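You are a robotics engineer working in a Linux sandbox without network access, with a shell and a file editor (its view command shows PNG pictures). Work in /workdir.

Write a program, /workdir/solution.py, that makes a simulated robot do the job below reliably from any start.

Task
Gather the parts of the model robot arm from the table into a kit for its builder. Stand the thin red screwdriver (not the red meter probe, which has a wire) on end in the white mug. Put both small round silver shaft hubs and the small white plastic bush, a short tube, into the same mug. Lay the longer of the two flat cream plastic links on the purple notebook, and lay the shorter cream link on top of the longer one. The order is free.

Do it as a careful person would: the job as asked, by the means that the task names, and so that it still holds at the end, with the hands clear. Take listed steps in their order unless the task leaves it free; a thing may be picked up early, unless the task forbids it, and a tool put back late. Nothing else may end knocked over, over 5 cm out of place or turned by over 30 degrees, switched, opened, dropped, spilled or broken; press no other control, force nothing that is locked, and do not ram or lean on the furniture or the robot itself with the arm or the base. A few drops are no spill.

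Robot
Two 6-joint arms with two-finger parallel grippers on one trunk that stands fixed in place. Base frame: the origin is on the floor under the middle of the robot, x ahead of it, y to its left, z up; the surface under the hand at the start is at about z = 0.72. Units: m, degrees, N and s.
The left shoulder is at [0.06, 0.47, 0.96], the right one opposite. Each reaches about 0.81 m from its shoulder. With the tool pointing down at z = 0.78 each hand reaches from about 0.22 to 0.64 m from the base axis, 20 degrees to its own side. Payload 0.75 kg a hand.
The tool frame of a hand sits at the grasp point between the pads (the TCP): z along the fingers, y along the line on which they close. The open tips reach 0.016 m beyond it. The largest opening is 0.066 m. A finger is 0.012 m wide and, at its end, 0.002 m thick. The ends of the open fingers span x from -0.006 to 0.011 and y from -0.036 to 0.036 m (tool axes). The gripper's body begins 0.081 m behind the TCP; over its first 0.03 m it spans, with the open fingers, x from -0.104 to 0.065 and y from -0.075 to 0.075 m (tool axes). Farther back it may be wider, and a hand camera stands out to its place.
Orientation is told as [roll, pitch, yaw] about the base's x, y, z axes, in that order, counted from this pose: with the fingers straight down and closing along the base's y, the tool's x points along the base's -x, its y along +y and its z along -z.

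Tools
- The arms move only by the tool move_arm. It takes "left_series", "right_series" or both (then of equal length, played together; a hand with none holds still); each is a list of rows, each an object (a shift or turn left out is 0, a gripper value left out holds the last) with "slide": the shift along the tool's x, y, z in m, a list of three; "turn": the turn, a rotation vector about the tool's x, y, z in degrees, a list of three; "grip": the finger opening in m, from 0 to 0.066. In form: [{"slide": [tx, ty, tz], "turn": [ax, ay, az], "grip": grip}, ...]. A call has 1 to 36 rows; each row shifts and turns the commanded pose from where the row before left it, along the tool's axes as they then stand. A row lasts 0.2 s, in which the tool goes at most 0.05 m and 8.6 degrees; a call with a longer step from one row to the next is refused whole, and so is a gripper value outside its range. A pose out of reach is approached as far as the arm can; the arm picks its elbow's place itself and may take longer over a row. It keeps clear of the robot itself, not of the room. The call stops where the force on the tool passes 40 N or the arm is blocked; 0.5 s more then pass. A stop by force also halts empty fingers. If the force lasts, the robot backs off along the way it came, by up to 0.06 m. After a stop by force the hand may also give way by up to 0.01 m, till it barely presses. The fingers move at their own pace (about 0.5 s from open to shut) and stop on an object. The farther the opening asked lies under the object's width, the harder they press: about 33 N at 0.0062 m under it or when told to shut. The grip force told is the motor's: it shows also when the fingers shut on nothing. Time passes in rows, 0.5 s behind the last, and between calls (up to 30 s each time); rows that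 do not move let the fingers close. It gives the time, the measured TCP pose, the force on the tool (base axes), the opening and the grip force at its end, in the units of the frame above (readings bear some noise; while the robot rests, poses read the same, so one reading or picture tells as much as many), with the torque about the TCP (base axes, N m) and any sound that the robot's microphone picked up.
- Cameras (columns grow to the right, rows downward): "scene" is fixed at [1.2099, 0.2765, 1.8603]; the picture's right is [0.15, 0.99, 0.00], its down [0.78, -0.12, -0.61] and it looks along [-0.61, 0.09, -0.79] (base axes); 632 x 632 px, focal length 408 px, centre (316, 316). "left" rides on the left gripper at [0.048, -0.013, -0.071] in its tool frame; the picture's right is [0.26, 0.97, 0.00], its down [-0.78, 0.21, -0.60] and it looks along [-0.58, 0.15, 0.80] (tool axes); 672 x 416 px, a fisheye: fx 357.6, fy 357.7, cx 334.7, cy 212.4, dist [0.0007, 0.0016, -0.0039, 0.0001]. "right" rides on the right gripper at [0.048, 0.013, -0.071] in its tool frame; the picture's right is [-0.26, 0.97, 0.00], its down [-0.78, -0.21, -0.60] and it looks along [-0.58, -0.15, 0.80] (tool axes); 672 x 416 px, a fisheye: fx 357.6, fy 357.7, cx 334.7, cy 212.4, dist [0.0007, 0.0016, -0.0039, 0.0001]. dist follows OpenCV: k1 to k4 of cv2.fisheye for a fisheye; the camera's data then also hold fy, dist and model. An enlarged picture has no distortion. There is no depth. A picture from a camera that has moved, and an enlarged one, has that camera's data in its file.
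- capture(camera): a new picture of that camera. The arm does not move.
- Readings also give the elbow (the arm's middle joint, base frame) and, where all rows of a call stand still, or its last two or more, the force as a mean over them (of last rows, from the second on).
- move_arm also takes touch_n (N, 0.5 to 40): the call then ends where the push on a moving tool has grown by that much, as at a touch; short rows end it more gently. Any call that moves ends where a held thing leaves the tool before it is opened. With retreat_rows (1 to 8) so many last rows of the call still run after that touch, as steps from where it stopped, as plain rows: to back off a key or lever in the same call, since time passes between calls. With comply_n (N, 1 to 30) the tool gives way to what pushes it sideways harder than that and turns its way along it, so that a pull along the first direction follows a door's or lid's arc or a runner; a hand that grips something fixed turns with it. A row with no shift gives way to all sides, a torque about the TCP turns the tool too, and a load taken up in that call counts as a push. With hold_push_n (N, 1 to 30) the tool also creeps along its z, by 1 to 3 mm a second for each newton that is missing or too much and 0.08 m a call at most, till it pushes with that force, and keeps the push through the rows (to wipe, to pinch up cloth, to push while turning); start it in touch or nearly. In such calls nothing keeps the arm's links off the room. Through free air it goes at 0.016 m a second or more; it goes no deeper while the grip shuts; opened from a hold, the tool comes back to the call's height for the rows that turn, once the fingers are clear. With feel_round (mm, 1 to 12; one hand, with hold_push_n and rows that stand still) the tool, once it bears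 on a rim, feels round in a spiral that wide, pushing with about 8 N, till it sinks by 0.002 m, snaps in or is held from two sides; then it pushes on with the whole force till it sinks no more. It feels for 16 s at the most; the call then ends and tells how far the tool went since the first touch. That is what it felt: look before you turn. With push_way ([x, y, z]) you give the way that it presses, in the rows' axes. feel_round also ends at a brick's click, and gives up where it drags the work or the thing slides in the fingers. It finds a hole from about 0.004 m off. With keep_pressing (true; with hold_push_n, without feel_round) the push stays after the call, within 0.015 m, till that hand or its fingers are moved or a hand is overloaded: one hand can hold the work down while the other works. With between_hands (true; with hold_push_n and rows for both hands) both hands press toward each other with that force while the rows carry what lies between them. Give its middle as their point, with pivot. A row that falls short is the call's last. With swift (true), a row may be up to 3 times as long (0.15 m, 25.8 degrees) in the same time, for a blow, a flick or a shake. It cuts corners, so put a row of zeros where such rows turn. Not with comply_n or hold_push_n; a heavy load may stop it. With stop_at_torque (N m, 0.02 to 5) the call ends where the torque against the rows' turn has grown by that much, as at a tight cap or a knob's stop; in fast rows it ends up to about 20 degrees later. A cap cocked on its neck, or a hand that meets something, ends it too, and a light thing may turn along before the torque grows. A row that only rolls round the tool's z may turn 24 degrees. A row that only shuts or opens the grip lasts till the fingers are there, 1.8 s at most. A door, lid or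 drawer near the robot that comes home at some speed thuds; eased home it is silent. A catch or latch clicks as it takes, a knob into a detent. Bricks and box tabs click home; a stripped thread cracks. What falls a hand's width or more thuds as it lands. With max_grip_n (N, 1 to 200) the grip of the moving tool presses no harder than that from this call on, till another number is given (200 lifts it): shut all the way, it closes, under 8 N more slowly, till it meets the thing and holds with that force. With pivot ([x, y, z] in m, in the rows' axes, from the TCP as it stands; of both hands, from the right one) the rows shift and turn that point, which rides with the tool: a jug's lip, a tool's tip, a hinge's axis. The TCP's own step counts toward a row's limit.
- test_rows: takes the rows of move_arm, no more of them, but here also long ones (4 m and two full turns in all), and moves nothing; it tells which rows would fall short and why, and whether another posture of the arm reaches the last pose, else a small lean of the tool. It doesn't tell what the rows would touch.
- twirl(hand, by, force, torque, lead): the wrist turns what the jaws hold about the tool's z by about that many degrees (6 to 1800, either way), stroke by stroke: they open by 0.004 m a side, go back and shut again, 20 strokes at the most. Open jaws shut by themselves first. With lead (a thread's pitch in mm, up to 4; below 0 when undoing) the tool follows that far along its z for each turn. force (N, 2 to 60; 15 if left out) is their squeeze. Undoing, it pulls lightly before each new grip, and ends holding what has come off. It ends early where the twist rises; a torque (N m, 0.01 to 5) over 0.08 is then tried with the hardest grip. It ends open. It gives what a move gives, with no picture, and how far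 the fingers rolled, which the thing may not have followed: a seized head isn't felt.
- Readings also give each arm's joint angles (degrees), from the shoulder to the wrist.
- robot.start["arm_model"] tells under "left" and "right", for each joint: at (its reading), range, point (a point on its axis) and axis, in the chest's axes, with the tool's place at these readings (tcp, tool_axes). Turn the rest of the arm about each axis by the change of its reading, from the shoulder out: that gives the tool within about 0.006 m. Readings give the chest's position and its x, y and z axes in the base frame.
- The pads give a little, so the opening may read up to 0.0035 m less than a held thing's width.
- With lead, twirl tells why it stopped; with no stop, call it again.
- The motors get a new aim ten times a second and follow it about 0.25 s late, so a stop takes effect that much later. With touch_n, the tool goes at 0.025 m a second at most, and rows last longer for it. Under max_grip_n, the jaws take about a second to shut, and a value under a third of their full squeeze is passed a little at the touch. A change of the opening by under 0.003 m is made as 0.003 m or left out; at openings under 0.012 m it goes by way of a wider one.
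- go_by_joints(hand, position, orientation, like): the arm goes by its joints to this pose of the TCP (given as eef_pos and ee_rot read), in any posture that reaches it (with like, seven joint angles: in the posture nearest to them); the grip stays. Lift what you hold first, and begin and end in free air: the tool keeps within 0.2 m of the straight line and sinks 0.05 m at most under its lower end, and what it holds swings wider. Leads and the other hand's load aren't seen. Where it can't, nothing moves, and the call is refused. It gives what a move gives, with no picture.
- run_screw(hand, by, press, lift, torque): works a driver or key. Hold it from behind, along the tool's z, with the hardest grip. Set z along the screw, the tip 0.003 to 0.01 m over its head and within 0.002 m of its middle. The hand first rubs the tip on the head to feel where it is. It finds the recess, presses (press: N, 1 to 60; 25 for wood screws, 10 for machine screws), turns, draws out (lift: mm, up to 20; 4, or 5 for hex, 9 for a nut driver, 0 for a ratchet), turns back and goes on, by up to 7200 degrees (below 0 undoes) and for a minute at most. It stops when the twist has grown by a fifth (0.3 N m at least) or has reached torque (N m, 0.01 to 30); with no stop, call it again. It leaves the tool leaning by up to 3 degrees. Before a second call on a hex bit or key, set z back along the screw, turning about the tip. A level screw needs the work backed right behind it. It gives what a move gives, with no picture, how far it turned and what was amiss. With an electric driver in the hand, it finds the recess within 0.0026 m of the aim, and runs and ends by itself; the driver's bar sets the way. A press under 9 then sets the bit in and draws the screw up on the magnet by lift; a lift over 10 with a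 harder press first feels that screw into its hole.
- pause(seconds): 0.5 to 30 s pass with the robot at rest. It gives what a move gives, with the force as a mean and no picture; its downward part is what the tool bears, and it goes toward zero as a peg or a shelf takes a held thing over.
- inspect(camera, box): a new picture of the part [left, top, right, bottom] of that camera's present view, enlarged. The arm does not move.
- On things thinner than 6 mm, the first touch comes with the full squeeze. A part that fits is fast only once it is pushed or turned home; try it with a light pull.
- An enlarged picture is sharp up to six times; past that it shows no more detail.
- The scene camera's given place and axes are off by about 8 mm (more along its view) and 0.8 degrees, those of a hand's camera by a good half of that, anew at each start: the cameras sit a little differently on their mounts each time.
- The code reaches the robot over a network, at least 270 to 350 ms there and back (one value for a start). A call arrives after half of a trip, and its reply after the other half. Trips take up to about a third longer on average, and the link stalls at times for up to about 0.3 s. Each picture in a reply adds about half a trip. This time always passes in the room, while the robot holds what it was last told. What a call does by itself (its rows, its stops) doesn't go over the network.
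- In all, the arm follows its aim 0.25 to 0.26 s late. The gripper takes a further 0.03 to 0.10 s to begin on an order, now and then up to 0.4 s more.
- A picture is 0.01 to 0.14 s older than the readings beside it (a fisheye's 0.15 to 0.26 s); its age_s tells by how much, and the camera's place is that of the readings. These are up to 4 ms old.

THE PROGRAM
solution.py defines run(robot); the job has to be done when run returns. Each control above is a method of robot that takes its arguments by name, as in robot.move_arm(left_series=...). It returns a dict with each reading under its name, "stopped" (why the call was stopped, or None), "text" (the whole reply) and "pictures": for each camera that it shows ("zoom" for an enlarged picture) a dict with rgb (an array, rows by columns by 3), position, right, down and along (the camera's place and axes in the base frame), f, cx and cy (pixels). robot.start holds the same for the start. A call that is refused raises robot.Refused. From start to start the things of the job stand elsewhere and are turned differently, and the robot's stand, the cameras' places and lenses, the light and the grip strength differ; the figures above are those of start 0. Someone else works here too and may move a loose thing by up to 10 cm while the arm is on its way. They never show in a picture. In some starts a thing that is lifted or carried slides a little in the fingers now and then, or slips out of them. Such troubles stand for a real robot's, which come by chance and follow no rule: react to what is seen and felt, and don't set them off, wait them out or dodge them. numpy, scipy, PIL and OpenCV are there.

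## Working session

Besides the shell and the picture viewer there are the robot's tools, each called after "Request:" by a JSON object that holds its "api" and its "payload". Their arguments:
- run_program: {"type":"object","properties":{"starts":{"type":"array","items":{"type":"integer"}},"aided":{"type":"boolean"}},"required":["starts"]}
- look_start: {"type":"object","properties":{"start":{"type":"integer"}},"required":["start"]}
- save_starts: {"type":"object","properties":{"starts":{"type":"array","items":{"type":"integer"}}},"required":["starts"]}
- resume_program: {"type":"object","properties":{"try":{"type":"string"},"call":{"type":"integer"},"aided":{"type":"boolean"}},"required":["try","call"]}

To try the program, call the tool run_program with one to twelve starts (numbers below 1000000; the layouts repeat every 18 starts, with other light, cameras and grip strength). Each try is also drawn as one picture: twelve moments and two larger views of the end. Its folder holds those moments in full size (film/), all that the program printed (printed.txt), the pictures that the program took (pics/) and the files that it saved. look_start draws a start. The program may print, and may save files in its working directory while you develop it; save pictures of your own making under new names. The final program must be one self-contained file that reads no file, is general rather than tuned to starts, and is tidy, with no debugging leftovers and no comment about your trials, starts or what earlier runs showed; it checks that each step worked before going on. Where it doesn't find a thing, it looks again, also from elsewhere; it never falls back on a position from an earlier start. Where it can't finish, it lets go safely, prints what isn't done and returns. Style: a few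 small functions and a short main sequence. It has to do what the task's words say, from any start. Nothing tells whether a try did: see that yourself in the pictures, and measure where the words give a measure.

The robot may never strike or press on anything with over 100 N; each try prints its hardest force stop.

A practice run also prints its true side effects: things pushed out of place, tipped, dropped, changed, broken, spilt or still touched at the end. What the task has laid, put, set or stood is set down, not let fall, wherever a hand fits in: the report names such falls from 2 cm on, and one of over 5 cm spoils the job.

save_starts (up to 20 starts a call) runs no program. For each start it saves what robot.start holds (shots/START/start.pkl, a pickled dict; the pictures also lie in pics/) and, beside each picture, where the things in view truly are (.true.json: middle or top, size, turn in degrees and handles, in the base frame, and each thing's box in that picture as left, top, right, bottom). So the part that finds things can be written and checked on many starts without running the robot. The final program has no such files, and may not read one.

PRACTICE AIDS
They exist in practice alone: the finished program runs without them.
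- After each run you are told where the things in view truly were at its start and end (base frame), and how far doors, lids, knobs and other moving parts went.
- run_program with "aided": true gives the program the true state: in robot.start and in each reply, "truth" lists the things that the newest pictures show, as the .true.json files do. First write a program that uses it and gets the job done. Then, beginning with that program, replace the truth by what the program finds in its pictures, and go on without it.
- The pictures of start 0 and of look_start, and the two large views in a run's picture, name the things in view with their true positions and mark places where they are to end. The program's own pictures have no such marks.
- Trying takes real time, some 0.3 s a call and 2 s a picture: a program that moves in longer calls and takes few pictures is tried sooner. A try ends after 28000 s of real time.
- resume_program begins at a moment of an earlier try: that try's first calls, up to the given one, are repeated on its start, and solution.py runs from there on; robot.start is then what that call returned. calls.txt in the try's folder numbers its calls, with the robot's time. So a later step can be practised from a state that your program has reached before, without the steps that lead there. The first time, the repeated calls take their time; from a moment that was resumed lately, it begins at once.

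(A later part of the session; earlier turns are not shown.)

```bash
cd /workdir; cat dev/p3_hand.py dev/p4_plan.py
```

```text
# ---- The arms ----

class Pose(namedtuple('Pose', 'at yaw pitch')):
    """A place of the grasp point; with a pitch above 0 the fingers point to the camera's side."""

    @property
    def axes(self):
        return turn(self.yaw, self.pitch) * [-1, 1, -1]

    @staticmethod
    def of(at, axes):
        yaw = np.degrees(np.arctan2(-axes[0, 1], axes[1, 1]))
        fingers = axes[:, 2] @ turn(yaw)
        return Pose(at, yaw, np.degrees(np.arctan2(-fingers[0], -fingers[2])))

    def shifted(self, by):
        return self._replace(at=self.at + by)

    def raised(self, height):
        return self.shifted(max(height - self.at[2], 0) * UP)

    def backed(self, height):
        """The pose so much higher on the way in, which slants a little with the fingers."""
        return self.shifted(height * (UP - 0.3 * self.axes[:, 2] * [1, 1, 0]))


Frame = namedtuple('Frame', 'at axes')
Posture = namedtuple('Posture', 'directions points fold margin yaw')


class Slipped(Exception):
    """The held thing has left the fingers."""


def displaced(at, axes, by):
    return at + by[:3], Rotation.from_rotvec(by[3:]).as_matrix() @ axes


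def finger_parts(gap):
    sections = [(0, 2, -3, 8), (22, 12, -10, 14), (49, 25, -19, 23), (66, 28, -26, 29)]
    finger = np.array([(x, 500 * gap + y, 16 - back) for back, thick, *xs in sections for x in xs for y in (0, thick)])
    return [finger / 1000, finger / 1000 * [1, -1, 1]]


class Hand:
    """An arm and its camera. Each joint's reading is off by an angle, which it learns from what it sees."""
    UPPER, FORE, WRIST = 0.3058, 0.3001, 0.1997

    def __init__(self, robot, name, side):
        self.robot, self.name, self.side = robot, name, side
        self.shoulder = np.array([0.06, 0.47 * side, 0.96])
        self.reading, self.lens = robot.start, robot.start['pictures'][name]
        self.offsets, self.eye_error = np.zeros(6), np.zeros(3)
        self.sightings, self.held = [], None
        self.start_afresh()
        at, axes = self.as_read()
        self.eye = (self.lens['position'] - at) @ axes
        self.optics = axes.T @ np.transpose([self.lens[k] for k in ('right', 'down', 'along')])

    def read(self, what):
        return self.reading[f'{self.name}_{what}']

    def posture(self, at, axes):
        """The joints' axes, a point on each, the elbow's fold, the degrees left to a limit, and the unwound yaw.

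        An arm that is too straight counts as a limit: its joints' friction then reads as a large force.
        """
        wrist = at - self.WRIST * axes[:, 2]
        span, out = np.linalg.norm(wrist - self.shoulder), unit((wrist - self.shoulder) * [1, 1, 0])
        half = np.arccos(min((self.UPPER ** 2 + span ** 2 - self.FORE ** 2) / (2 * self.UPPER * span), 1))
        rise = np.arcsin((wrist - self.shoulder)[2] / span) + half
        elbow = self.shoulder + self.UPPER * (np.cos(rise) * out + np.sin(rise) * UP)
        fore, level = unit(wrist - elbow), np.array([-out[1], out[0], 0])
        hinge = unit(np.cross(fore, axes[:, 2]))
        rise, half, bend, roll, bearing = np.degrees([
            rise, half, np.arccos(fore @ axes[:, 2]), np.arctan2(-hinge @ axes[:, 0], hinge @ axes[:, 1]), np.arctan2(out[1], out[0])])
        return Posture(np.array([UP, level, level, fore, hinge, axes[:, 2]]), np.array([self.shoulder] * 2 + [elbow] + [wrist] * 3),
                       half, min(rise - 12, half - 20, 70 - half, bend - 20, 118 - bend, 165 - abs(roll)), bearing + roll)

    def leverage(self, at, axes):
        """How the grasp point shifts and turns with each joint."""
        directions, points = self.posture(at, axes)[:2]
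        return np.c_[np.cross(directions, at - points), directions]

    def margin(self, pose):
        return self.posture(pose.at, pose.axes).margin

    def corrected(self, at, axes):
        return displaced(at, axes, self.offsets @ self.leverage(at, axes))

    def as_read(self):
        return np.array(self.read('eef_pos')), Rotation.from_euler('xyz', self.read('ee_rot'), degrees=True).as_matrix() * [-1, 1, -1]

    def measured(self):
        return self.corrected(*self.as_read())

    def drawn_in(self, pose):
        """The pose, nearer to the shoulder if the arm would be too straight there."""
        reach = pose.at - self.WRIST * pose.axes[:, 2] - self.shoulder
        return pose.shifted(min(np.sqrt(0.56 ** 2 - reach[2] ** 2) - apart(reach, UP), 0) * unit(reach * [1, 1, 0]))

    def route(self, start, goal, pace=0.035):
        """Close steps between two poses; the wrist goes straight, so that all of them are within reach."""
        start, goal = self.unwound(start), self.unwound(goal)
        first, last = (np.r_[p.at - self.WRIST * p.axes[:, 2], p.pitch * turn(p.yaw)[:, 1], p.yaw] for p in (start, goal))
        folding = self.posture(start.at, start.axes).fold - self.posture(goal.at, goal.axes).fold
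        count = int(max(np.linalg.norm((last - first)[:3]) / pace, np.linalg.norm((last - first)[3:]) / 7.5, abs(folding) / 2.5)) + 1
        steps = []
        for way in np.linspace(first, last, count + 1)[1:]:
            axes = Rotation.from_rotvec(way[3:6], degrees=True).as_matrix() @ Pose(0, way[6], 0).axes
            steps.append(Frame(way[:3] + self.WRIST * axes[:, 2], axes))
        return steps

    def rows_to(self, pose):
        near = displaced(pose.at, pose.axes, -self.offsets @ self.leverage(pose.at, pose.axes))
        at, axes = displaced(pose.at, pose.axes, -self.offsets @ self.leverage(*near) - self.lag)
        was_at, was_axes = self.command
        spin = Rotation.from_matrix(was_axes.T @ axes).as_rotvec()
        count = int(max(np.linalg.norm(at - was_at) / 0.049, np.degrees(np.linalg.norm(spin)) / 8.4)) + 1
        self.command = at, axes
        return [{'slide': Rotation.from_rotvec(-spin * k / count).apply((at - was_at) @ was_axes / count).tolist(),
                 'turn': np.degrees(spin / count).tolist()} for k in range(count)]

    def play(self, rows):
        self.reading = self.robot.move_arm(**{f'{self.name}_series': rows})
        return not self.reading['stopped']

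    def move(self, *poses, pace=0.035):
        """Goes through the poses; False if it was stopped or fell short, and then the aim is where the hand is."""
        steps = [step for start, goal in zip((self.aim, *poses), poses) for step in self.route(start, goal, pace)]
        rows, self.aim = [row for step in steps for row in self.rows_to(step)], self.unwound(poses[-1])
        arrived = all(self.play(rows[i:i + 36]) for i in range(0, len(rows), 36)) and np.linalg.norm(self.miss()[:3]) < 0.04
        if not arrived:
            DBG('STOP', self.name, str(self.reading['stopped'])[:70], np.round(self.miss() * 1e3, 1), self.read('joint angles'))
            self.start_afresh()
        if self.held and (self.read('finger_gap') if arrived else self.grip(0)) < 0.003:
            raise Slipped
        return arrived

    def start_afresh(self):
        self.command, self.lag = self.as_read(), np.zeros(6)
        self.aim = self.unwound(Pose.of(*self.measured()))

    def unwound(self, pose):
        """The same pose with the yaw that the wrist can reach without passing its stop."""
        yaw = self.posture(pose.at, pose.axes).yaw
        return pose._replace(yaw=yaw + wrap(pose.yaw - yaw))

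    def miss(self):
        at, axes = self.measured()
        return np.r_[at - self.aim.at, Rotation.from_matrix(axes @ self.aim.axes.T).as_rotvec()]

    def sink(self, pose):
        """Comes down slowly to a pose, and takes what friction holds the hand off it into account from then on."""
        arrived = self.move(pose, pace=0.008)
        if arrived:
            self.lag = self.lag + self.miss()
        return arrived

    def lower(self, pose):
        """Sinks to a pose in short stages, until something holds it up; returns how far above the pose it is."""
        for height in np.arange(0.015, self.aim.at[2] - pose.at[2] - 0.008, 0.02)[::-1]:
            lag = self.lag
            if not self.sink(pose.backed(height)) or self.miss()[2] > 0.007:
                self.lag = lag
                break
            DBG('  stage', round(height, 3), np.round(self.miss() * 1e3, 1), self.read('wrist_force'))
        else:
            self.move(pose, pace=0.005)
        return self.measured()[0][2] - pose.at[2]

    def grip(self, opening):
        if not self.play([{'grip': opening}, {}]):
            DBG('STOP grip', str(self.reading['stopped'])[:200])
            self.start_afresh()
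        return self.read('finger_gap')

    def viewpoint(self, point, distance, lean, yaw):
        """A pose, turned near to yaw, from which the point is seen past the fingers along a line that leans so much."""
        aside = self.held is not None and 'link' in self.held.kind
        sight = unit(np.array([-0.2, 0.5 * self.side, 0.85] if aside else [-0.36 if self.held is None else -0.25, 0.1 * self.side, 0.92]))
        poses = []
        for change, pitch in itertools.product(range(-180, 180, 15), range(-20, 31, 5)):
            axes = Pose(point, yaw + change, pitch).axes
            pose = Pose(point - axes @ (distance * sight + self.eye), yaw + change, pitch)
            poses.append((apart(axes @ sight, lean) + abs(change) / 900, pose))
        return next((pose for _, pose in sorted(poses, key=lambda p: p[0]) if pose.at[0] > 0.24 and self.margin(pose) > 1), None)

    def picture(self, point, half):
        """An enlarged picture of the square of so many pixels round a point."""
        at, axes = self.measured()
        sight = unit(((point - at) @ axes - self.eye - self.eye_error) @ self.optics)
        middle = self.lens['f'] * np.arccos(sight[2]) * unit(sight[:2]) + [self.lens['cx'], self.lens['cy']]
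        middle = np.clip(middle, half, np.array(self.lens['rgb'].shape[1::-1]) - half)
        return self.enlarged([int(v) for v in (*(middle - half), *(middle + half))])

    def enlarged(self, box):
        reply = self.robot.inspect(camera=self.name, box=box)
        RECORD(self, reply)
        return reply['pictures']['zoom']

    def view(self, picture, hide_held=True):
        axes = np.transpose([picture[k] for k in ('right', 'down', 'along')]) @ self.optics.T
        as_read = picture['position'] - axes @ self.eye, axes
        at, axes = self.corrected(*as_read)
        parts = finger_parts(self.read('finger_gap')) + [p for p, _ in (self.held.parts() if self.held and hide_held else [])]
        view = View(picture, at + axes @ (self.eye + self.eye_error), axes @ self.optics, [at + p @ axes.T for p in parts])
        view.tool, view.as_read = (at, axes), as_read
        return view

    def note(self, view, thing, label):
        """Keeps a sighting of a thing that stands on the table; all those with one label may be of one place."""
        level = SHAPES[thing.kind].level
        (at, axes), (read_at, read_axes) = view.tool, view.as_read
        eye, sight = (view.origin - at) @ axes, (thing.at + level * thing.axes[:, 2] - view.origin) @ axes
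        self.sightings.append((label, read_at, read_axes @ eye, read_axes @ sight, TABLE + level, self.leverage(read_at, read_axes)))

    def learn(self):
        """The joint offsets with which things keep their places and sizes from one view to the next."""
        if not self.sightings:
            return
        labels, at, eye, sight, height, leverage = map(np.array, zip(*self.sightings))
        first, second = np.nonzero(np.triu(labels[:, None] == labels, 1))
        far = np.linalg.norm(sight, axis=1)

        def places(offsets):
            error = offsets @ leverage
            spin = Rotation.from_rotvec(error[:, 3:])
            origin, ray = at + error[:, :3] + spin.apply(eye), spin.apply(sight)
            stretch = (height - origin[:, 2]) / ray[:, 2]
            return (origin + stretch[:, None] * ray)[:, :2], stretch - 1, error[:, :3].mean(0)

        def misfit(offsets):
            spots, stretch, shift = places(offsets)
            return np.r_[(weights[:, None] * (spots[first] - spots[second])).ravel(), stretch * size_weights, shift / 0.005,
                         offsets / np.radians([1.5, 0.7, 0.7, 3.5, 1.5, 3])]

        for doubt in (0.02, 0.01, 0.005, 0.003):
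            spots, stretch, _ = places(self.offsets)
            weights = 1 / (1 + (apart(spots[first], spots[second]) / doubt) ** 2) / (0.002 + 0.003 * (far[first] + far[second]))
            size_weights = 1 / (1 + (stretch / (10 * doubt)) ** 2) / 0.015
            self.offsets = least_squares(misfit, self.offsets, max_nfev=8).x

    def find_fingertips(self, pictures):
        """Works out how the camera sits from the open fingers, which stay dark in all of the pictures."""
        view = self.view(pictures[0])
        at, axes = view.tool
        light = np.max([cv2.medianBlur(p['rgb'].max(2), 5) for p in pictures], axis=0)
        dark = cv2.morphologyEx((light < np.percentile(light, [2, 50]).mean()).astype(np.uint8), cv2.MORPH_OPEN, np.ones((3, 3)))
        corners, found = [], []
        for side in (1, -1):
            _, labels, stats, _ = cv2.connectedComponentsWithStats(dark * (side * (np.arange(len(dark[0])) - view.centre[0]) > 0))
            spots = np.argwhere(labels == 1 + stats[1:, cv2.CC_STAT_AREA].argmax())[:, ::-1]
            corners.append((0.008, side * self.read('finger_gap') / 2, 0.016))
            found.append(spots[(spots @ [-0.6 * side, -1]).argmax()])
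        fit = least_squares(lambda e: np.r_[(view.project(at + (corners - e) @ axes.T) - found).ravel(), e / 0.005], np.zeros(3))
        self.eye_error = self.eye_error + fit.x
        DBG('fingertips', np.round(fit.fun[:4], 1))


# ---- Choosing grasps ----

Grip = namedtuple('Grip', 'along turns tips width opening')
GRIPS = {
    'hub': Grip([0], range(0, 360, 30), 0.003, 0.02, 0.04),
    'bush': Grip([0], [0, 180], 0.006, 0.021, 0.04),
    'long link': Grip([-0.012, -0.027, 0.003], [0, 180], 0.002, 0.038, 0.06),
    'short link': Grip([-0.009, -0.024, 0.006], [0, 180], 0.002, 0.038, 0.06),
    'screwdriver': Grip([-0.03, -0.055], [0, 180], 0.0015, 0.012, 0.034),
    'hub, on edge': Grip([0], range(0, 360, 90), 0.003, 0.015, 0.04),
    'hub, aslant': Grip([0], range(0, 360, 30), 0.002, 0.016, 0.04),
    'bush, on end': Grip([0], range(0, 360, 30), 0.008, 0.021, 0.04),
}
GRIPS.update({f'{name}, flipped': GRIPS[name] for name in LINKS})
Placing = namedtuple('Placing', 'cost pose over')
PAD = np.array([0.002, 0, 0.011])
BODY = np.vstack([block((-20, 20), range(-75, 76, 30), [-81]), block((-60, -105), (-45, 0, 45), [-96]), block([-115], (-45, 0, 45), [-118]),
                  block([54], (-30, 0, 30), [-68]), block([65], (-30, 0, 30), (-79, -110))])
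ROBOT_FRONT, ROBOT_TOP = 0.19, 0.86
YAWS = range(0, 360, 15)


def in_hand(thing, at, axes):
    """The thing in the tool's frame."""
    return thing._replace(at=(thing.at - at) @ axes, axes=axes.T @ thing.axes)


def pose_for(held, at, axes):
    """Where the tool has to be for the held thing to be at this place."""
    pose = Pose.of(at, axes @ held.axes.T)
    return pose.shifted(-pose.axes @ held.at)


def holds(kind):
    """The ways to hold a thing that lies flat, each with a cost for being slanted or off its middle."""
    grip = GRIPS[kind]
    for along, yaw, pitch in itertools.product(grip.along, grip.turns, range(-40, 41, 10)):
        axes = Pose(0, yaw, pitch).axes
        lowest = (np.vstack(finger_parts(0)) @ axes[2]).min()
        at = np.r_[[along, 0] - axes[:2] @ PAD, grip.tips - lowest]
        yield ((pitch - 5) / (30 if pitch > 0 else 22)) ** 2 + (along != grip.along[0]), in_hand(Thing(kind, np.zeros(3), np.eye(3)), at, axes)


def clearance(pose, points, things):
    """The least room between these points of the hand and the things or the robot."""
    points = pose.at + points @ pose.axes.T
    room = [np.maximum(points[:, 0] - ROBOT_FRONT - 0.015, points[:, 2] - ROBOT_TOP)]
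    for thing in things:
        if apart(thing.at, pose.at) < 0.35:
            room.append(thing.distance(points))
            if thing.kind == 'mug':
                room.append(np.maximum(np.maximum(apart(points, thing.at) - 0.077, points[:, 2] - TABLE - 0.085), 0.004))
    return np.min(room)


def strain(hand, pose, over, opening, things):
    """A cost that grows as a pose nears other things, or as it or the pose over it nears the arm's limits."""
    margin = min(hand.margin(pose), hand.margin(over))
    if margin < -3:
        return np.inf
    room = clearance(pose, np.vstack([BODY, *finger_parts(opening)]), things)
    return (max(3 - margin, 0) / 2) ** 2 + (max(0.012 - room, 0) / 0.005) ** 2


def best_placing(hand, held, placings, things):
    opening = GRIPS[held.kind].width + 0.01
    options = [Placing(cost + strain(hand, pose, over, opening, things) + abs(wrap(pose.yaw - hand.aim.yaw)) / 500, pose, over)
               for cost, pose, over in placings(held)]
    return min(options, key=lambda option: option.cost, default=Placing(np.inf, None, None))


def picking(hand, held, thing, things):
    pose = pose_for(held, thing.at, thing.axes)
    return strain(hand, pose, pose.backed(0.05), GRIPS[thing.kind].opening, things)


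def plan_direct(hand, thing, ways, placings, things, beside_goal):
    """The cost and the hold with which this hand best takes the thing to its goal."""
    best = np.inf, None
    for cost, held in sorted(((c + picking(hand, h, thing, things), h) for c, h in ways), key=lambda o: o[0]):
        if cost < best[0]:
            best = min(best, (cost + best_placing(hand, held, placings, beside_goal).cost, held), key=lambda o: o[0])
    return best


def plan_relay(giver, taker, thing, ways, spots, placings, things, beside_goal):
    """The cost, the hold and the spot at which one hand best lays the thing down for the other."""
    gives = [(cost + picking(giver, held, thing, things), held) for cost, held in ways]
    takes = [(cost + best_placing(taker, held, placings, beside_goal).cost, held) for cost, held in ways]
    gives, takes = (sorted((o for o in options if o[0] < np.inf), key=lambda o: o[0])[:14] for options in (gives, takes))
    best = np.inf, None, None
    for spot in spots if gives and takes else []:
        onward = min(cost + picking(taker, held, spot, things) for cost, held in takes) + spot.score
        if onward + gives[0][0] < best[0]:
            best = min([best] + [(onward + cost + picking(giver, held, spot, things), held, spot) for cost, held in gives], key=lambda o: o[0])
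    return best


def from_above(cost, pose, height, aside=0.0):
    return Placing(cost, pose, pose.backed(height).shifted(aside * pose.axes[:, 1]))


def lying(at, yaws, aside=0.0):
    """Placings that lay the held thing flat; yaws are (cost, yaw) pairs, and at gives the place for a yaw."""
    return lambda held: [from_above(cost, pose_for(held, at(yaw), turn(yaw)), 0.04, aside) for cost, yaw in yaws]


def into_mug(mug):
    """The fingers as deep in the mug as they fit."""
    return lambda held: [from_above(0, Pose(mug.at + turn(yaw) @ [PAD[0], 0, 0.08], yaw, 0), 0.06) for yaw in range(0, 360, 30)]


def upright_in(mug):
    """The screwdriver's tip on the mug's bottom and its handle leaning close to the rim."""
    def placings(held):
        if (held.axes.T @ -held.at)[0] > -0.045:
            return []
        ways = [(mug.at + turn(yaw) @ [-0.016, 0, 0.005], turn(yaw, 83.5)) for yaw in YAWS]
        poses = [pose_for(held, tip - axes @ [0.0725, 0, 0.006], axes) for tip, axes in ways]
        return [from_above((pose.pitch / 45) ** 4, pose, 0.12) for pose in poses if abs(pose.pitch) < 58]
    return placings


def on_notebook(notebook):
    at = notebook.at + SIZES['notebook'][2] * UP
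    return lying(lambda yaw: at, [(0.3 * np.cos(np.radians(yaw)) ** 2, notebook.yaw + yaw) for yaw in YAWS])


def on_link(link):
    """The short link balanced on the long one's boss, along it if possible; it comes from the side, so as not to hide it."""
    boss = link.place([-0.046, 0, 0.017])
    return lying(lambda yaw: boss + turn(yaw) @ [0.009, 0, 0], [(abs(wrap(yaw)) / 40, link.yaw + yaw) for yaw in YAWS], 0.055)
```

```bash
cd /workdir; cat dev/p5_job.py; cat dev/debug.py; cat dev/tail_slip.py
```

```text
# ---- Looking round and doing the job ----

SURVEY = [(0.32, 0.40), (0.48, 0.40), (0.48, 0.24), (0.32, 0.24), (0.32, 0.08), (0.48, 0.08)]
FARTHER = [(0.40, -0.04), (0.40, 0.16), (0.40, 0.32), (0.36, 0.54), (0.52, 0.54), (0.60, 0.36), (0.58, 0.18)]
LEANS = [(0.08, 0), (0.02, 0.3), (0.02, -0.3)]
GRID = np.dstack([*np.meshgrid(np.arange(0.2, 0.6, 0.005), np.arange(-0.3, 0.3, 0.005), indexing='ij'), np.full((80, 120), TABLE)])
GOALS = {'hub': ('mug', into_mug), 'bush': ('mug', into_mug), 'screwdriver': ('mug', upright_in),
         'long link': ('notebook', on_notebook), 'short link': ('long link', on_link)}
TRIES = 12


class NotFound(Exception):
    """A thing is seen nowhere."""


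class Bench:
    """The two hands and what they know of the table."""

    def __init__(self, robot):
        self.hands = [Hand(robot, 'right', -1), Hand(robot, 'left', 1)]
        self.things, self.tall, self.doubted, self.mirages, self.fell_at_mug = [], [], [], [], []
        self.handled = Counter()
        self.holds = {kind: list(holds(kind)) for kind in GRIPS}
        self.bare = np.zeros(GRID.shape[:2], bool)
        self.busy = self.hands[1]

    def other(self, hand):
        return self.hands[hand is self.hands[0]]

    def known(self, name):
        return max((t for t in self.things if t.name == name), key=lambda t: t.score, default=None)

    def forget(self, thing, score=np.inf):
        """Drops the sightings of its kind at this thing's place and, where there is only one such thing, the poorer ones elsewhere."""
        self.things = [t for t in self.things if t.name != thing.name or apart(t.at, thing.at) > 0.025 and (t.name == 'hub' or t.score > score)]

    def floor_under(self, thing):
        """The top of the table or of the notebook; near the notebook's edge, the thing's apparent height decides."""
        notebook, top = self.known('notebook'), TABLE + SIZES['notebook'][2]
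        margin = 0 if thing.fallen else np.clip(2.5 * (thing.at[2] - (TABLE + top) / 2), -0.02, 0.02)
        return top if notebook and thing.kind in GRIPS and notebook.covers(thing.at, margin) else TABLE

    def remember(self, hand, view, thing):
        """Sets a sighting down on what it lies on, keeps it and returns it."""
        floor, far = self.floor_under(thing), np.linalg.norm(thing.at - view.origin)
        if thing.name in LINKS and (far < 0.2 or thing.at[2] - floor > 0.003 + 0.015 * far):
            floor = max(thing.at[2], TABLE - 0.005)
        elif not thing.fallen:
            if floor == TABLE:
                hand.note(view, thing, f'{thing.name} {self.handled[thing.name]}')
            if far < 0.2:
                floor = np.clip(thing.at[2], floor - 0.005, floor + 0.004)
        level, axes = SHAPES[thing.kind].level, turn(thing.yaw, thing.pitch if thing.name in LINKS and abs(thing.pitch) > 4 else 0)
        ray = thing.at + level * thing.axes[:, 2] - view.origin
        thing = thing._replace(at=view.origin + ray * (floor + level - view.origin[2]) / ray[2] - level * axes[:, 2], axes=axes)
        self.forget(thing, thing.score + 0.05 if far > 0.33 else np.inf)
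        self.things.append(thing)
        self.bare |= thing.distance(GRID) < 0.015
        return thing

    def park(self, hand):
        self.travel(hand, Pose(np.array([0.3, 0.42 * hand.side, 1.03]), 0, 0))

    def travel(self, hand, goal):
        """Goes to the goal over the things on the way, and no higher than needed; the other hand makes room first."""
        if self.busy is not hand:
            self.park(self.busy)
            self.busy = hand
        points = np.vstack([BODY, *finger_parts(hand.read('finger_gap')), *(p for p, _ in (hand.held.parts() if hand.held else []))])
        clear = lambda step: clearance(step, points, self.things + self.tall) > 0.03 and step.at[2] + (points @ step.axes[2]).min() > TABLE + 0.05
        for pace in (0.035, 0.02, 0.01):
            for height in np.arange(TABLE + 0.08, 1.03, 0.02):
                way = [hand.drawn_in(pose.raised(height)) for pose in (hand.aim, goal)]
                if all(map(clear, [way[0], *hand.route(*way)])):
                    break
            if hand.move(*way, goal, pace=pace):
                return True
        return False

    def take_picture(self, hand, point, distance, lean=LEANS[0], yaw=None):
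        pose = hand.viewpoint(point, distance, lean, hand.aim.yaw if yaw is None else yaw)
        if pose is None:
            return None
        arrived = self.travel(hand, pose)
        if hand.held:
            return hand.picture(point, 190)
        if arrived and hand.read('finger_gap') < 0.06:
            hand.grip(0.066)
        return hand.enlarged([185, 0, 485, 300]) if distance > 0.3 else hand.picture(point, 150)

    def study(self, hand, picture, kinds, height=TABLE):
        """Keeps and returns the things of these kinds that a picture shows within reach and outside the mug."""
        view = hand.view(picture)
        ray = view.ray(np.array(view.clear.shape) / 2)
        middle = view.origin + ray * (height - view.origin[2]) / min(ray[2], -0.3)
        tones, seen = view.sample(view.project(GRID), 2)
        self.bare |= seen & has_colour(tones, 'wood')
        found = []
        for thing in sorted(recognise(view, kinds, middle, 0.55 * np.linalg.norm(middle - view.origin)), key=lambda t: (t.kind in GRIPS, t.score)):
            mug, far = self.known('mug'), min(apart(h.shoulder, thing.at) for h in self.hands) > 0.69
            mirage = sum(t.name == thing.name and apart(t.at, thing.at) < 0.015 for t in self.mirages) > 1
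            if thing.kind not in GRIPS or not (far or mirage or mug and mug.covers(thing.at)):
                found.append(self.remember(hand, view, thing))
        return [thing for thing in found if any(thing is t for t in self.things)]

    def survey(self):
        for hand in self.hands:
            pictures = [self.take_picture(hand, np.array([x, hand.side * y, TABLE]), 0.38) for x, y in SURVEY]
            pictures = [picture for picture in pictures if picture]
            hand.find_fingertips(pictures)
            before = list(self.things), self.bare.copy()
            for _ in range(2):
                self.things, self.bare, hand.sightings = list(before[0]), before[1].copy(), []
                for picture in pictures:
                    self.study(hand, picture, [*GOALS, 'mug', 'notebook'])
                hand.learn()
            DBG(hand.name, 'eye', np.round(hand.eye_error * 1e3, 1), 'offsets', np.round(np.degrees(hand.offsets), 1))
        DBG('known', *(f'{t.kind} {np.round(t.at[:2], 3)} {t.score:.2f};' for t in self.things))

    def look_for(self, hand, name, point, distance, lean=LEANS[0], yaw=None, expected=None):
        """The thing of this name nearest to the point, as the hand sees it now."""
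        picture = self.take_picture(hand, point, distance, lean, yaw)
        if picture is None:
            return None
        seen = expected and confirm(hand.view(picture), expected)
        if seen and seen is not expected and seen.score > 0.85 and not seen.fallen:
            found = [self.remember(hand, hand.view(picture), seen)]
        else:
            kinds = [*(LINKS if name in LINKS else SMALL if name in SMALL else [name])]
            kinds += [kind for kind in SHAPES if self.handled[name] and kind.startswith(name + ',')]
            found = [t for t in self.study(hand, picture, kinds, expected.at[2] if expected else point[2]) if t.name == name]
        if found:
            hand.learn()
        return min(found, key=lambda t: apart(t.at, point), default=None)

    def search(self, name, hands, near):
        """Looks round the place where a thing was last, from several sides, and then all over the table."""
        spots = [(hand, np.array([x, hand.side * y, TABLE])) for hand in hands for x, y in SURVEY + FARTHER]
        spots.sort(key=lambda spot: (spot[0] is not hands[0], apart(spot[1], near)))
        looks = [(lean, (hands[0], near)) for lean in LEANS] + list(itertools.product(LEANS, spots))
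        for lean, (hand, point) in looks:
            DBG('search', name, hand.name, np.round(point[:2], 2))
            if thing := self.look_for(hand, name, point, 0.36, lean):
                return thing
        raise NotFound(name)

    def find(self, name):
        return self.known(name) or self.search(name, self.hands, np.array([0.4, -0.2, TABLE]))

    def look_again(self, hand, thing, yaw=None):
        """The thing as this hand sees it now, or as it is found after a search."""
        self.forget(thing)
        distance = {'notebook': 0.36, 'mug': 0.28}.get(thing.kind, 0.25)
        seen = self.look_for(hand, thing.name, thing.at + SHAPES[thing.kind].level * UP, distance, yaw=yaw, expected=thing)
        return seen or self.search(thing.name, [hand] if hand.held else [hand, self.other(hand)], thing.at)

    def free_spots(self, thing):
        """Places between the arms where the thing can lie on the bare table, clear of all else."""
        others = [t for t in self.things if t is not thing]
        free = cv2.distanceTransform(cv2.morphologyEx(self.bare.astype(np.uint8), cv2.MORPH_CLOSE, np.ones((3, 3))), cv2.DIST_L2, 3) * 0.005
        free = np.min([free] + [t.distance(GRID) for t in others], axis=0)
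        spine = np.outer(np.linspace(-1, 1, 7), [max(SIZES[thing.kind][0] - SIZES[thing.kind][1], 0), 0, 0])
        edge, spots = GRID[np.argmax(self.bare.mean(1) > 0.3), 0, 0], []
        for x, y, yaw in itertools.product(np.arange(0.28, 0.47, 0.02), np.arange(-0.12, 0.13, 0.03), range(0, 360, 30)):
            spot = Thing(thing.kind, np.array([x, y, TABLE]), turn(yaw))
            cells = np.round((spot.place(spine) - GRID[0, 0])[:, :2] / 0.005).astype(int)
            room = free[tuple(cells.T)].min() - SIZES[thing.kind][1]
            if room > 0.004:
                inward = spot.place(spine)[:, 0].min() - SIZES[thing.kind][1] - edge
                spots.append(spot._replace(score=(max(0.03 - room, 0) / 0.012) ** 2 + (max(0.05 - inward, 0) / 0.018) ** 2))
        return sorted(spots, key=lambda s: s.score + 5 * abs(s.at[1]))[:150]

    def plan(self, hands, thing, target):
        """The hand, its hold, and the spot to lay the thing on first if no hand can take it all the way."""
        ways, placings = self.holds[thing.kind], GOALS[thing.name][1](target)
        others = [t for t in self.things if t is not thing]
        beside_goal = [t for t in others if t.name not in (target.name, 'notebook')]
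        plans = [(*plan_direct(hand, thing, ways, placings, others, beside_goal), None, hand) for hand in hands]
        if min(plan[0] for plan in plans) > 6:
            for giver in hands:
                cost, held, spot = plan_relay(giver, self.other(giver), thing, ways, self.free_spots(thing), placings, others, beside_goal)
                plans.append((cost + 2, held, spot, giver))
        cost, held, spot, hand = min(plans, key=lambda plan: plan[0])
        DBG('plan', thing.kind, np.round(thing.at, 3), round(thing.yaw), [round(float(p[0]), 1) for p in plans], hand.name, spot and (np.round(spot.at[:2], 2), round(spot.yaw)))
        return (hand, held, spot) if cost < np.inf else None

    def glance(self, hand, thing):
        """The thing as it is seen from close by, or None if it seems to have gone; at one place that is believed once only."""
        picture = hand.picture(thing.place(SHAPES[thing.kind].level * UP), 110 if thing.name in SMALL else 200)
        if hand.held and hand.held.name not in SMALL:
            hand.held = find_held(hand.view(picture, hide_held=False), hand.held)
        if hand.held and hand.held.kind == thing.kind:
            return thing
        view = hand.view(picture)
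        seen = confirm(view, thing)
        if seen is None and not any(t.kind == thing.kind and apart(t.at, thing.at) < 0.012 for t in self.doubted):
            DBG('DOUBT', thing.kind)
            self.doubted.append(thing)
            return None
        return thing if seen is None or seen is thing else self.remember(hand, view, seen)

    def hover(self, hand, pose, thing):
        return self.glance(hand, thing) if self.travel(hand, pose.backed(0.025)) and hand.sink(pose) else None

    def pick(self, hand, thing, held):
        grip = GRIPS[thing.kind]
        hand.grip(grip.opening)
        thing = self.hover(hand, pose_for(held, thing.at, thing.axes).backed(0.04), thing)
        if thing is None:
            return False
        pose = pose_for(held, thing.at, thing.axes)
        above = hand.lower(pose)
        at, axes = hand.measured()
        DBG('pick', thing.kind, 'yaw %.0f pitch %.0f' % (pose.yaw, pose.pitch), 'miss', np.round((at - pose.at) @ turn(pose.yaw) * 1e3, 1), hand.read('wrist_force'))
        self.handled[thing.name] += 1
        if above < 0.004 and abs(hand.grip(0) - grip.width) < 0.007:
            hand.held = held._replace(at=in_hand(thing, at, axes).at * [1, 0, 1])
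            self.forget(thing)
        else:
            DBG('MISSED', above, hand.read('finger_gap'))
            if thing.fallen and hand.read('finger_gap') < 0.003:
                self.mirages.append(thing)
            self.holds[thing.kind] = [(cost + (way is held), way) for cost, way in self.holds[thing.kind]]
            hand.grip(grip.opening)
        hand.move(hand.aim.backed(0.04), pace=0.02)
        return hand.held is not None

    def set_down(self, hand, target, placings_on):
        """Brings the held thing over its goal, checks that the target is still there, and lowers it; True if it is down."""
        refused = []

        def choose(place):
            blocked = lambda way: 9 * sum(abs(wrap(way.pose.yaw - yaw)) < 40 for yaw in refused)
            placings = lambda held: [way._replace(cost=way.cost + blocked(way)) for way in placings_on(place)(held)]
            return best_placing(hand, hand.held, placings, [t for t in self.things if t.name not in (target.name, 'notebook')])

        for _ in range(5):
            way = choose(target)
            if way.cost == np.inf:
                return False
            seen = self.hover(hand, way.over, target)
            if seen and (way := choose(seen)).cost < np.inf and apart(way.over.at, hand.aim.at) < 0.025 and abs(wrap(way.over.yaw - hand.aim.yaw)) < 12:
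                pose, height = way.pose, way.over.at[2] - way.pose.at[2]
                if apart(hand.aim.at, pose.backed(height).at) > 0.008:
                    hand.move(pose.backed(height), pace=0.02)
                above = hand.lower(pose)
                DBG('place', hand.held.kind, 'yaw %.0f pitch %.0f' % (pose.yaw, pose.pitch), 'miss', np.round((hand.measured()[0] - pose.at) * 1e3, 1), hand.read('finger_gap'))
                if above < 0.01 + 0.005 * len(refused) and (target.kind != 'mug' or self.glance(hand, seen)):
                    return True
                refused.append(pose.yaw)
                hand.move(pose.backed(height), pace=0.02)
                seen = None
            target = seen or (target if target.kind == hand.held.kind else self.look_again(hand, target))
        return False

    def let_go(self, hand):
        """Opens the fingers a little, draws them out, and returns the thing where it was left."""
        held, (at, axes) = hand.held, hand.measured()
        hand.held = None
        hand.grip(min(hand.read('finger_gap') + (0.005 if held.name in SMALL else 0.017), 0.066))
        hand.move(hand.aim.backed(0.06), pace=0.02)
        return Thing(held.kind, at + axes @ held.at, turn(Thing(held.kind, at, axes @ held.axes).yaw), 1.0)

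    def lay_at(self, hand, spot):
        if not self.set_down(hand, spot, lambda s: lying(lambda yaw: s.at, [(0, s.yaw)])):
            pose = pose_for(hand.held, spot.at, spot.axes)
            self.travel(hand, pose.backed(0.04))
            hand.lower(pose)
        self.things.append(self.let_go(hand))

    def carry(self, hand, thing, target, spot):
        """Takes the held thing to its goal; else lays it on the spot, or back. True if it was let go at its goal."""
        try:
            if spot is None and self.set_down(hand, target, GOALS[thing.name][1]):
                left = self.let_go(hand)
                if thing.name in LINKS:
                    self.things.append(left)
                return True
        except NotFound:
            pass
        self.lay_at(hand, spot or thing)
        return False

    def bring(self, name):
        """One try at taking a thing to its goal, or to a spot for the other hand; True if it was let go at its goal."""
        expected, target = self.find(name), self.find(GOALS[name][0])
        plan = self.plan(self.hands, expected, target)
        if plan is None:
            self.look_again(min(self.hands, key=lambda hand: apart(hand.shoulder, expected.at)), expected)
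            return False
        hand, held, spot = plan
        if spot is None:
            was, target = target, self.look_again(hand, target)
            if self.busy is not hand or apart(was.at, target.at) > 0.025:
                return False
        thing = self.look_again(hand, expected, pose_for(held, expected.at, expected.axes).yaw)
        plan = self.busy is hand and apart(thing.at, expected.at) < 0.025 and self.plan([hand], thing, target)
        try:
            return bool(plan) and self.pick(hand, thing, plan[1]) and self.carry(hand, thing, target, plan[2])
        except Slipped:
            place, hand.held = hand.measured()[0], None
            DBG('SLIPPED', name, np.round(place, 3))
            if target.kind == 'mug' and apart(place, target.at) < 0.06:
                if name not in SMALL:
                    return True
                self.fell_at_mug.append(name)
            lost = Thing(name, place, np.eye(3), 1.0)
            self.things.append(lost._replace(at=np.r_[place[:2], self.floor_under(lost)]))
            return False

    def long_link_lies(self):
        link, notebook = self.find('long link'), self.find('notebook')
        ends = link.place(np.outer([-0.05, 0.05], [1, 0, 0]))
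        return all(notebook.covers(end) for end in ends) and link.at[2] > TABLE + 0.007 and abs(link.pitch) < 9

    def short_link_lies(self):
        """Whether the short link has stayed where it was let go, and has at most tipped onto the long one's tail."""
        laid, base = self.find('short link'), self.known('long link')
        if laid.at[2] < TABLE + 0.021:
            return False
        link = self.look_again(self.busy, laid)
        DBG('balance', np.round((link.at - laid.at) * 1e3, 1), link.kind, round(link.pitch, 1), round(link.score, 2))
        sag = 12 if abs(wrap(link.yaw - base.yaw)) < 12 else 7
        return apart(link.at, laid.at) < 0.025 and link.at[2] > TABLE + 0.021 and -7 < link.pitch < sag

    def screwdriver_stands(self):
        """Whether the red handle is seen in the mouth of the mug."""
        hand = self.busy
        self.tall = [self.known('mug')._replace(at=self.known('mug').at + 0.06 * UP)]
        picture = self.take_picture(hand, self.known('mug').at + 0.095 * UP, 0.29)
        if not picture:
            return False
        mug = (self.study(hand, picture, ['mug']) or [self.known('mug')])[0]
        grid, tones, seen = hand.view(picture).plan(mug.at + 0.095 * UP, 0.045, 0.001)
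        red = (seen & has_colour(tones, 'red') & (apart(grid, mug.at) < 0.042)).sum()
        DBG('red', red)
        return red > 40


def put_in_mug(bench, name):
    """A small part that has slipped over the mug, and then lies nowhere on the table, is in it."""
    try:
        return any(bench.bring(name) and (name in SMALL or bench.screwdriver_stands()) for _ in range(TRIES))
    except NotFound as missing:
        if str(missing) != name or name not in bench.fell_at_mug:
            raise
        bench.fell_at_mug.remove(name)
        return True


def stack_links(bench):
    for _ in range(2 * TRIES):
        if not bench.long_link_lies():
            if bench.bring('long link'):
                bench.look_again(bench.busy, bench.known('notebook'))
                bench.look_again(bench.busy, bench.known('long link'))
        elif bench.short_link_lies():
            return True
        else:
            bench.bring('short link')
    return False


def run(robot):
    bench = Bench(robot)
    bench.survey()
    done = {}
    for step in ('first hub', 'second hub', 'bush', 'links', 'screwdriver', 'links'):
        try:
            done[step] = stack_links(bench) if step == 'links' else put_in_mug(bench, step.split()[-1])
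        except NotFound as missing:
            print(f'No {missing} is seen.')
            done[step] = False
    bench.park(bench.busy)
    undone = [step for step in done if not done[step]]
    print('Not done: ' + ', '.join(undone) if undone else 'The kit is complete.')

import pickle
LOG=[]; LINES=[]
def DBG(*a): LINES.append('[%d] '%len(LOG)+' '.join(map(str,a)))
def RECORD(hand,reply):
    p=dict(reply['pictures']['zoom']); p['rgb']=cv2.imencode('.jpg',p['rgb'],[1,96])[1]
    LOG.append(dict(hand=hand.name,pic=p,truth=reply.get('truth'),read={k:v for k,v in hand.reading.items() if k not in('pictures','text','truth')},offsets=hand.offsets.copy(),eye=hand.eye_error.copy(),held=hand.held and tuple(hand.held),aim=tuple(hand.aim)))
_run=run
def run(robot):
    try: _run(robot)
    except Exception:
        import traceback; DBG(traceback.format_exc()); print(traceback.format_exc()[-600:])
    open('dbg.txt','w').write('\n'.join(LINES)+'\n')
    st=dict(robot.start); end=robot.capture(camera='scene').get('truth'); pickle.dump(dict(log=LOG,start=st,end=end),open('log2.pkl','wb'))

_play = Hand.play
ST = dict(rng=None, held=None, due=None, n=0)
def play(self, rows):
    if ST['rng'] is None: ST['rng'] = np.random.default_rng(int(abs(self.robot.start['left_eef_pos'][0] * 1e4 + self.robot.start['right_eef_pos'][2] * 1e5)))
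    if self.held is None:
        if ST['held'] is self: ST['held'] = None
    elif 'slide' in rows[0]:
        if ST['held'] is None:
            ST['held'] = self
            ST['due'] = int(ST['rng'].integers(3, 26)) if ST['rng'].random() < PSLIP.get(self.held.name, 0.5) and ST['n'] < 5 else None
        if ST['due'] is not None:
            if ST['due'] < len(rows):
                k = ST['due']; ST['due'] = None; ST['n'] += 1
                _play(self, rows[:k] + [dict(rows[k], grip=min(self.read('finger_gap') + 0.02, 0.066))] + rows[k + 1:k + 2])
                DBG('FORCED', self.held.kind)
                return False
            ST['due'] -= len(rows)
    return _play(self, rows)
Hand.play = play
PSLIP = {'hub': 0.4, 'bush': 0.4, 'screwdriver': 0.4}
```

```bash
cd /workdir; ls runs | tail -14; cat dev/res.py dev/an.sh dev/tr.py dev/pics.py dev/hz.py; python dev/res.py runs/016*
```

```text
015_start74
015_start75
015_start76
015_start77
016_start55
016_start56
016_start61
016_start65
016_start78
016_start79
016_start80
016_start81
016_start82
016_start83
# judge the end state from the last aided truth (scene capture at the end) 
import sys,pickle,numpy as np
for d in sys.argv[1:]:
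    D=pickle.load(open(d+'/log2.pkl','rb')); T=D.get('end')
    if not T: print(d,'no end truth'); continue
    g=lambda n:[t for t in T if t['name']==n]
    mug=g('mug')[0]; a=np.radians(mug['yaw']); c=np.array(mug['centre'][:2])-.019*np.array([np.cos(a),np.sin(a)])
    out=[]
    for n in ('shaft hub','nylon bush'):
        out.append(n[6:]+' '+','.join('%.0f/z%.0f'%(np.linalg.norm(t['centre'][:2]-c)*1e3,(t['centre'][2]-.72)*1e3) for t in g(n)))
    for t in g('insulated screwdriver'): out.append('sd %.0f/z%.0f/t%.0f'%(np.linalg.norm(t['centre'][:2]-c)*1e3,(t['centre'][2]-.72)*1e3,t['tilt']))
    nb=g('notebook')[0]
    for L in g('long link'):
        out.append('L %.0f/z%.0f/t%.0f'%(np.linalg.norm(np.subtract(L['centre'],nb['centre'])[:2])*1e3,(L['centre'][2]-.72)*1e3,L['tilt']))
        for S in g('short link'): out.append('S %.0f/z%.0f/t%.0f/dy%.0f'%(np.linalg.norm(np.subtract(L['centre'],S['centre'])[:2])*1e3,(S['centre'][2]-.72)*1e3,S['tilt'],(S['yaw']-L['yaw']+180)%360-180))
    print(d[5:],'|'.join(out))
for d in "$@"; do echo "== $d $(tail -1 $d/printed.txt | cut -c1-60) searches $(grep -c '] search' $d/dbg.txt)"; grep "DOUBT\|MISSED\|SLIPPED\|STOP\|Error\|place screw\|balance.* -\?[0-9]\.[0-9 ]*\]$\|\] red" $d/dbg.txt | cut -c1-150 | grep -v "place screw.*miss \[[^]]* -\?[0-3]\.[0-9 ]*\]" ; done
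import sys,pickle,numpy as np
D=pickle.load(open(sys.argv[1]+'/log2.pkl','rb')); last={}
N=['shaft hub','nylon bush','mug','notebook','long link','short link','insulated screwdriver']
for k,e in enumerate(D['log']):
    for t in e['truth'] or []:
        if t['name'] in N:
            v=(*t['centre'],t['yaw'],t['tilt']); S=last.setdefault(t['name'],[])
            if not any(np.abs(np.subtract(v,s)/[.0015,.0015,.0015,1.5,1.5]).max()<1 for s in S):
                S.append(v)
                if k>=12: print(k+1,t['name'],v,t['foot_top_z'])
import sys,pickle,cv2,numpy as np
sys.path.insert(0,'/workdir'); from solution import *
class Fake: pass
run,cols,w=sys.argv[1],int(sys.argv[2]),int(sys.argv[3]); D=pickle.load(open(run+'/log2.pkl','rb')); ims=[]
r=Fake(); r.start=D['start']
for k in map(int,sys.argv[4:]):
    e=D['log'][k-1 if k>0 else k]; p=dict(e['pic']); p['rgb']=cv2.imdecode(p['rgb'],1)
    h=Hand(r,e['hand'],1 if e['hand']=='left' else -1); h.reading,h.offsets,h.eye_error,h.held=e['read'],e['offsets'],e['eye'],e['held'] and Thing(*e['held'])
    v=h.view(p); im=p['rgb'][...,::-1].copy()
    cv2.drawContours(im,cv2.findContours(v.clear.astype(np.uint8),cv2.RETR_LIST,cv2.CHAIN_APPROX_NONE)[0],-1,(255,128,0),1)
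    if h.held:
        t=Thing(h.held.kind,v.tool[0]+v.tool[1]@h.held.at,v.tool[1]@h.held.axes)
        for q in v.project(rim(t,v.project)[0]): cv2.circle(im,tuple(np.round(q).astype(int)),2,(0,255,0),-1)
    im=cv2.resize(im,(w,w),interpolation=cv2.INTER_AREA); cv2.putText(im,str(k),(3,14),0,.5,(0,255,255),1); ims.append(im)
ims+=[ims[0]*0]*(-len(ims)%cols)
cv2.imwrite('/workdir/dev/m0.png',np.vstack([np.hstack(ims[i:i+cols]) for i in range(0,len(ims),cols)]))
import sys,pickle,cv2,numpy as np
sys.path.insert(0,'/workdir'); from solution import *
class Fake: pass
def load(run,k,cache={}):
    if run not in cache: cache[run]=pickle.load(open('/workdir/runs/'+run+'/log2.pkl','rb'))
    D=cache[run]; r=Fake(); r.start=D['start']; e=D['log'][k-1]; p=dict(e['pic']); p['rgb']=cv2.imdecode(p['rgb'],1)
    h=Hand(r,e['hand'],1 if e['hand']=='left' else -1); h.reading,h.offsets,h.eye_error,h.held=e['read'],e['offsets'],e['eye'],e['held'] and Thing(*e['held'])
    return h,p,e
if __name__=='__main__':
    ims=[]
    for a in sys.argv[1:]:
        run,k=a.split(':'); h,p,e=load(run,int(k)); v=h.view(p); im=p['rgb'][...,::-1].copy()
        t=Thing(h.held.kind,v.tool[0]+v.tool[1]@h.held.at,v.tool[1]@h.held.axes)
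        q=v.project(rim(t,v.project)[0]); c=v.project(t.place([-.03,0,.005])).astype(int)
        for u in q: cv2.circle(im,tuple(np.round(u).astype(int)),1,(0,255,0),-1)
        W=im.shape[0]; x0=np.clip(c[0]-W//7,0,W); im=cv2.resize(im[:int(W*.7),x0:x0+2*W//7],(260,640),interpolation=cv2.INTER_AREA); ims.append(im); print(W)
    cv2.imwrite('/workdir/dev/m0.png',np.hstack(ims))
016_start55 hub 2/z13,1/z25|bush 19/z18|sd 26/z78/t79|L 6/z24/t1|S 278/z8/t0/dy167
016_start56 hub 2/z13,21/z15|bush 20/z20|sd 26/z78/t76|L 1/z24/t2|S 34/z41/t2/dy-14
016_start61 hub 6/z13,23/z13|bush 19/z17|sd 10/z67/t121|L 2/z24/t1|S 37/z40/t1/dy-15
016_start65 hub 6/z25,4/z13|bush 23/z20|sd 13/z68/t67|L 2/z24/t1|S 34/z40/t1/dy0
016_start78 hub 3/z25,3/z13|bush 18/z20|sd 26/z79/t90|L 35/z21/t0|S 35/z38/t0/dy-1
016_start79 hub 26/z15,4/z13|bush 20/z20|sd 171/z12/t90|L 4/z24/t1|S 39/z40/t1/dy-14
016_start80 hub 3/z13,18/z17|bush 21/z17|sd 26/z85/t82|L 4/z24/t2|S 40/z41/t2/dy1
016_start81 hub 8/z13,21/z17|bush 23/z20|sd 27/z79/t83|L 4/z24/t1|S 43/z41/t1/dy44
016_start82 hub 5/z13,26/z16|bush 16/z23|sd 25/z77/t76|L 4/z21/t0|S 37/z38/t0/dy0
016_start83 hub 23/z17,25/z13|bush 16/z20|sd 26/z79/t83|L 11/z24/t1|S 39/z40/t1/dy2
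```

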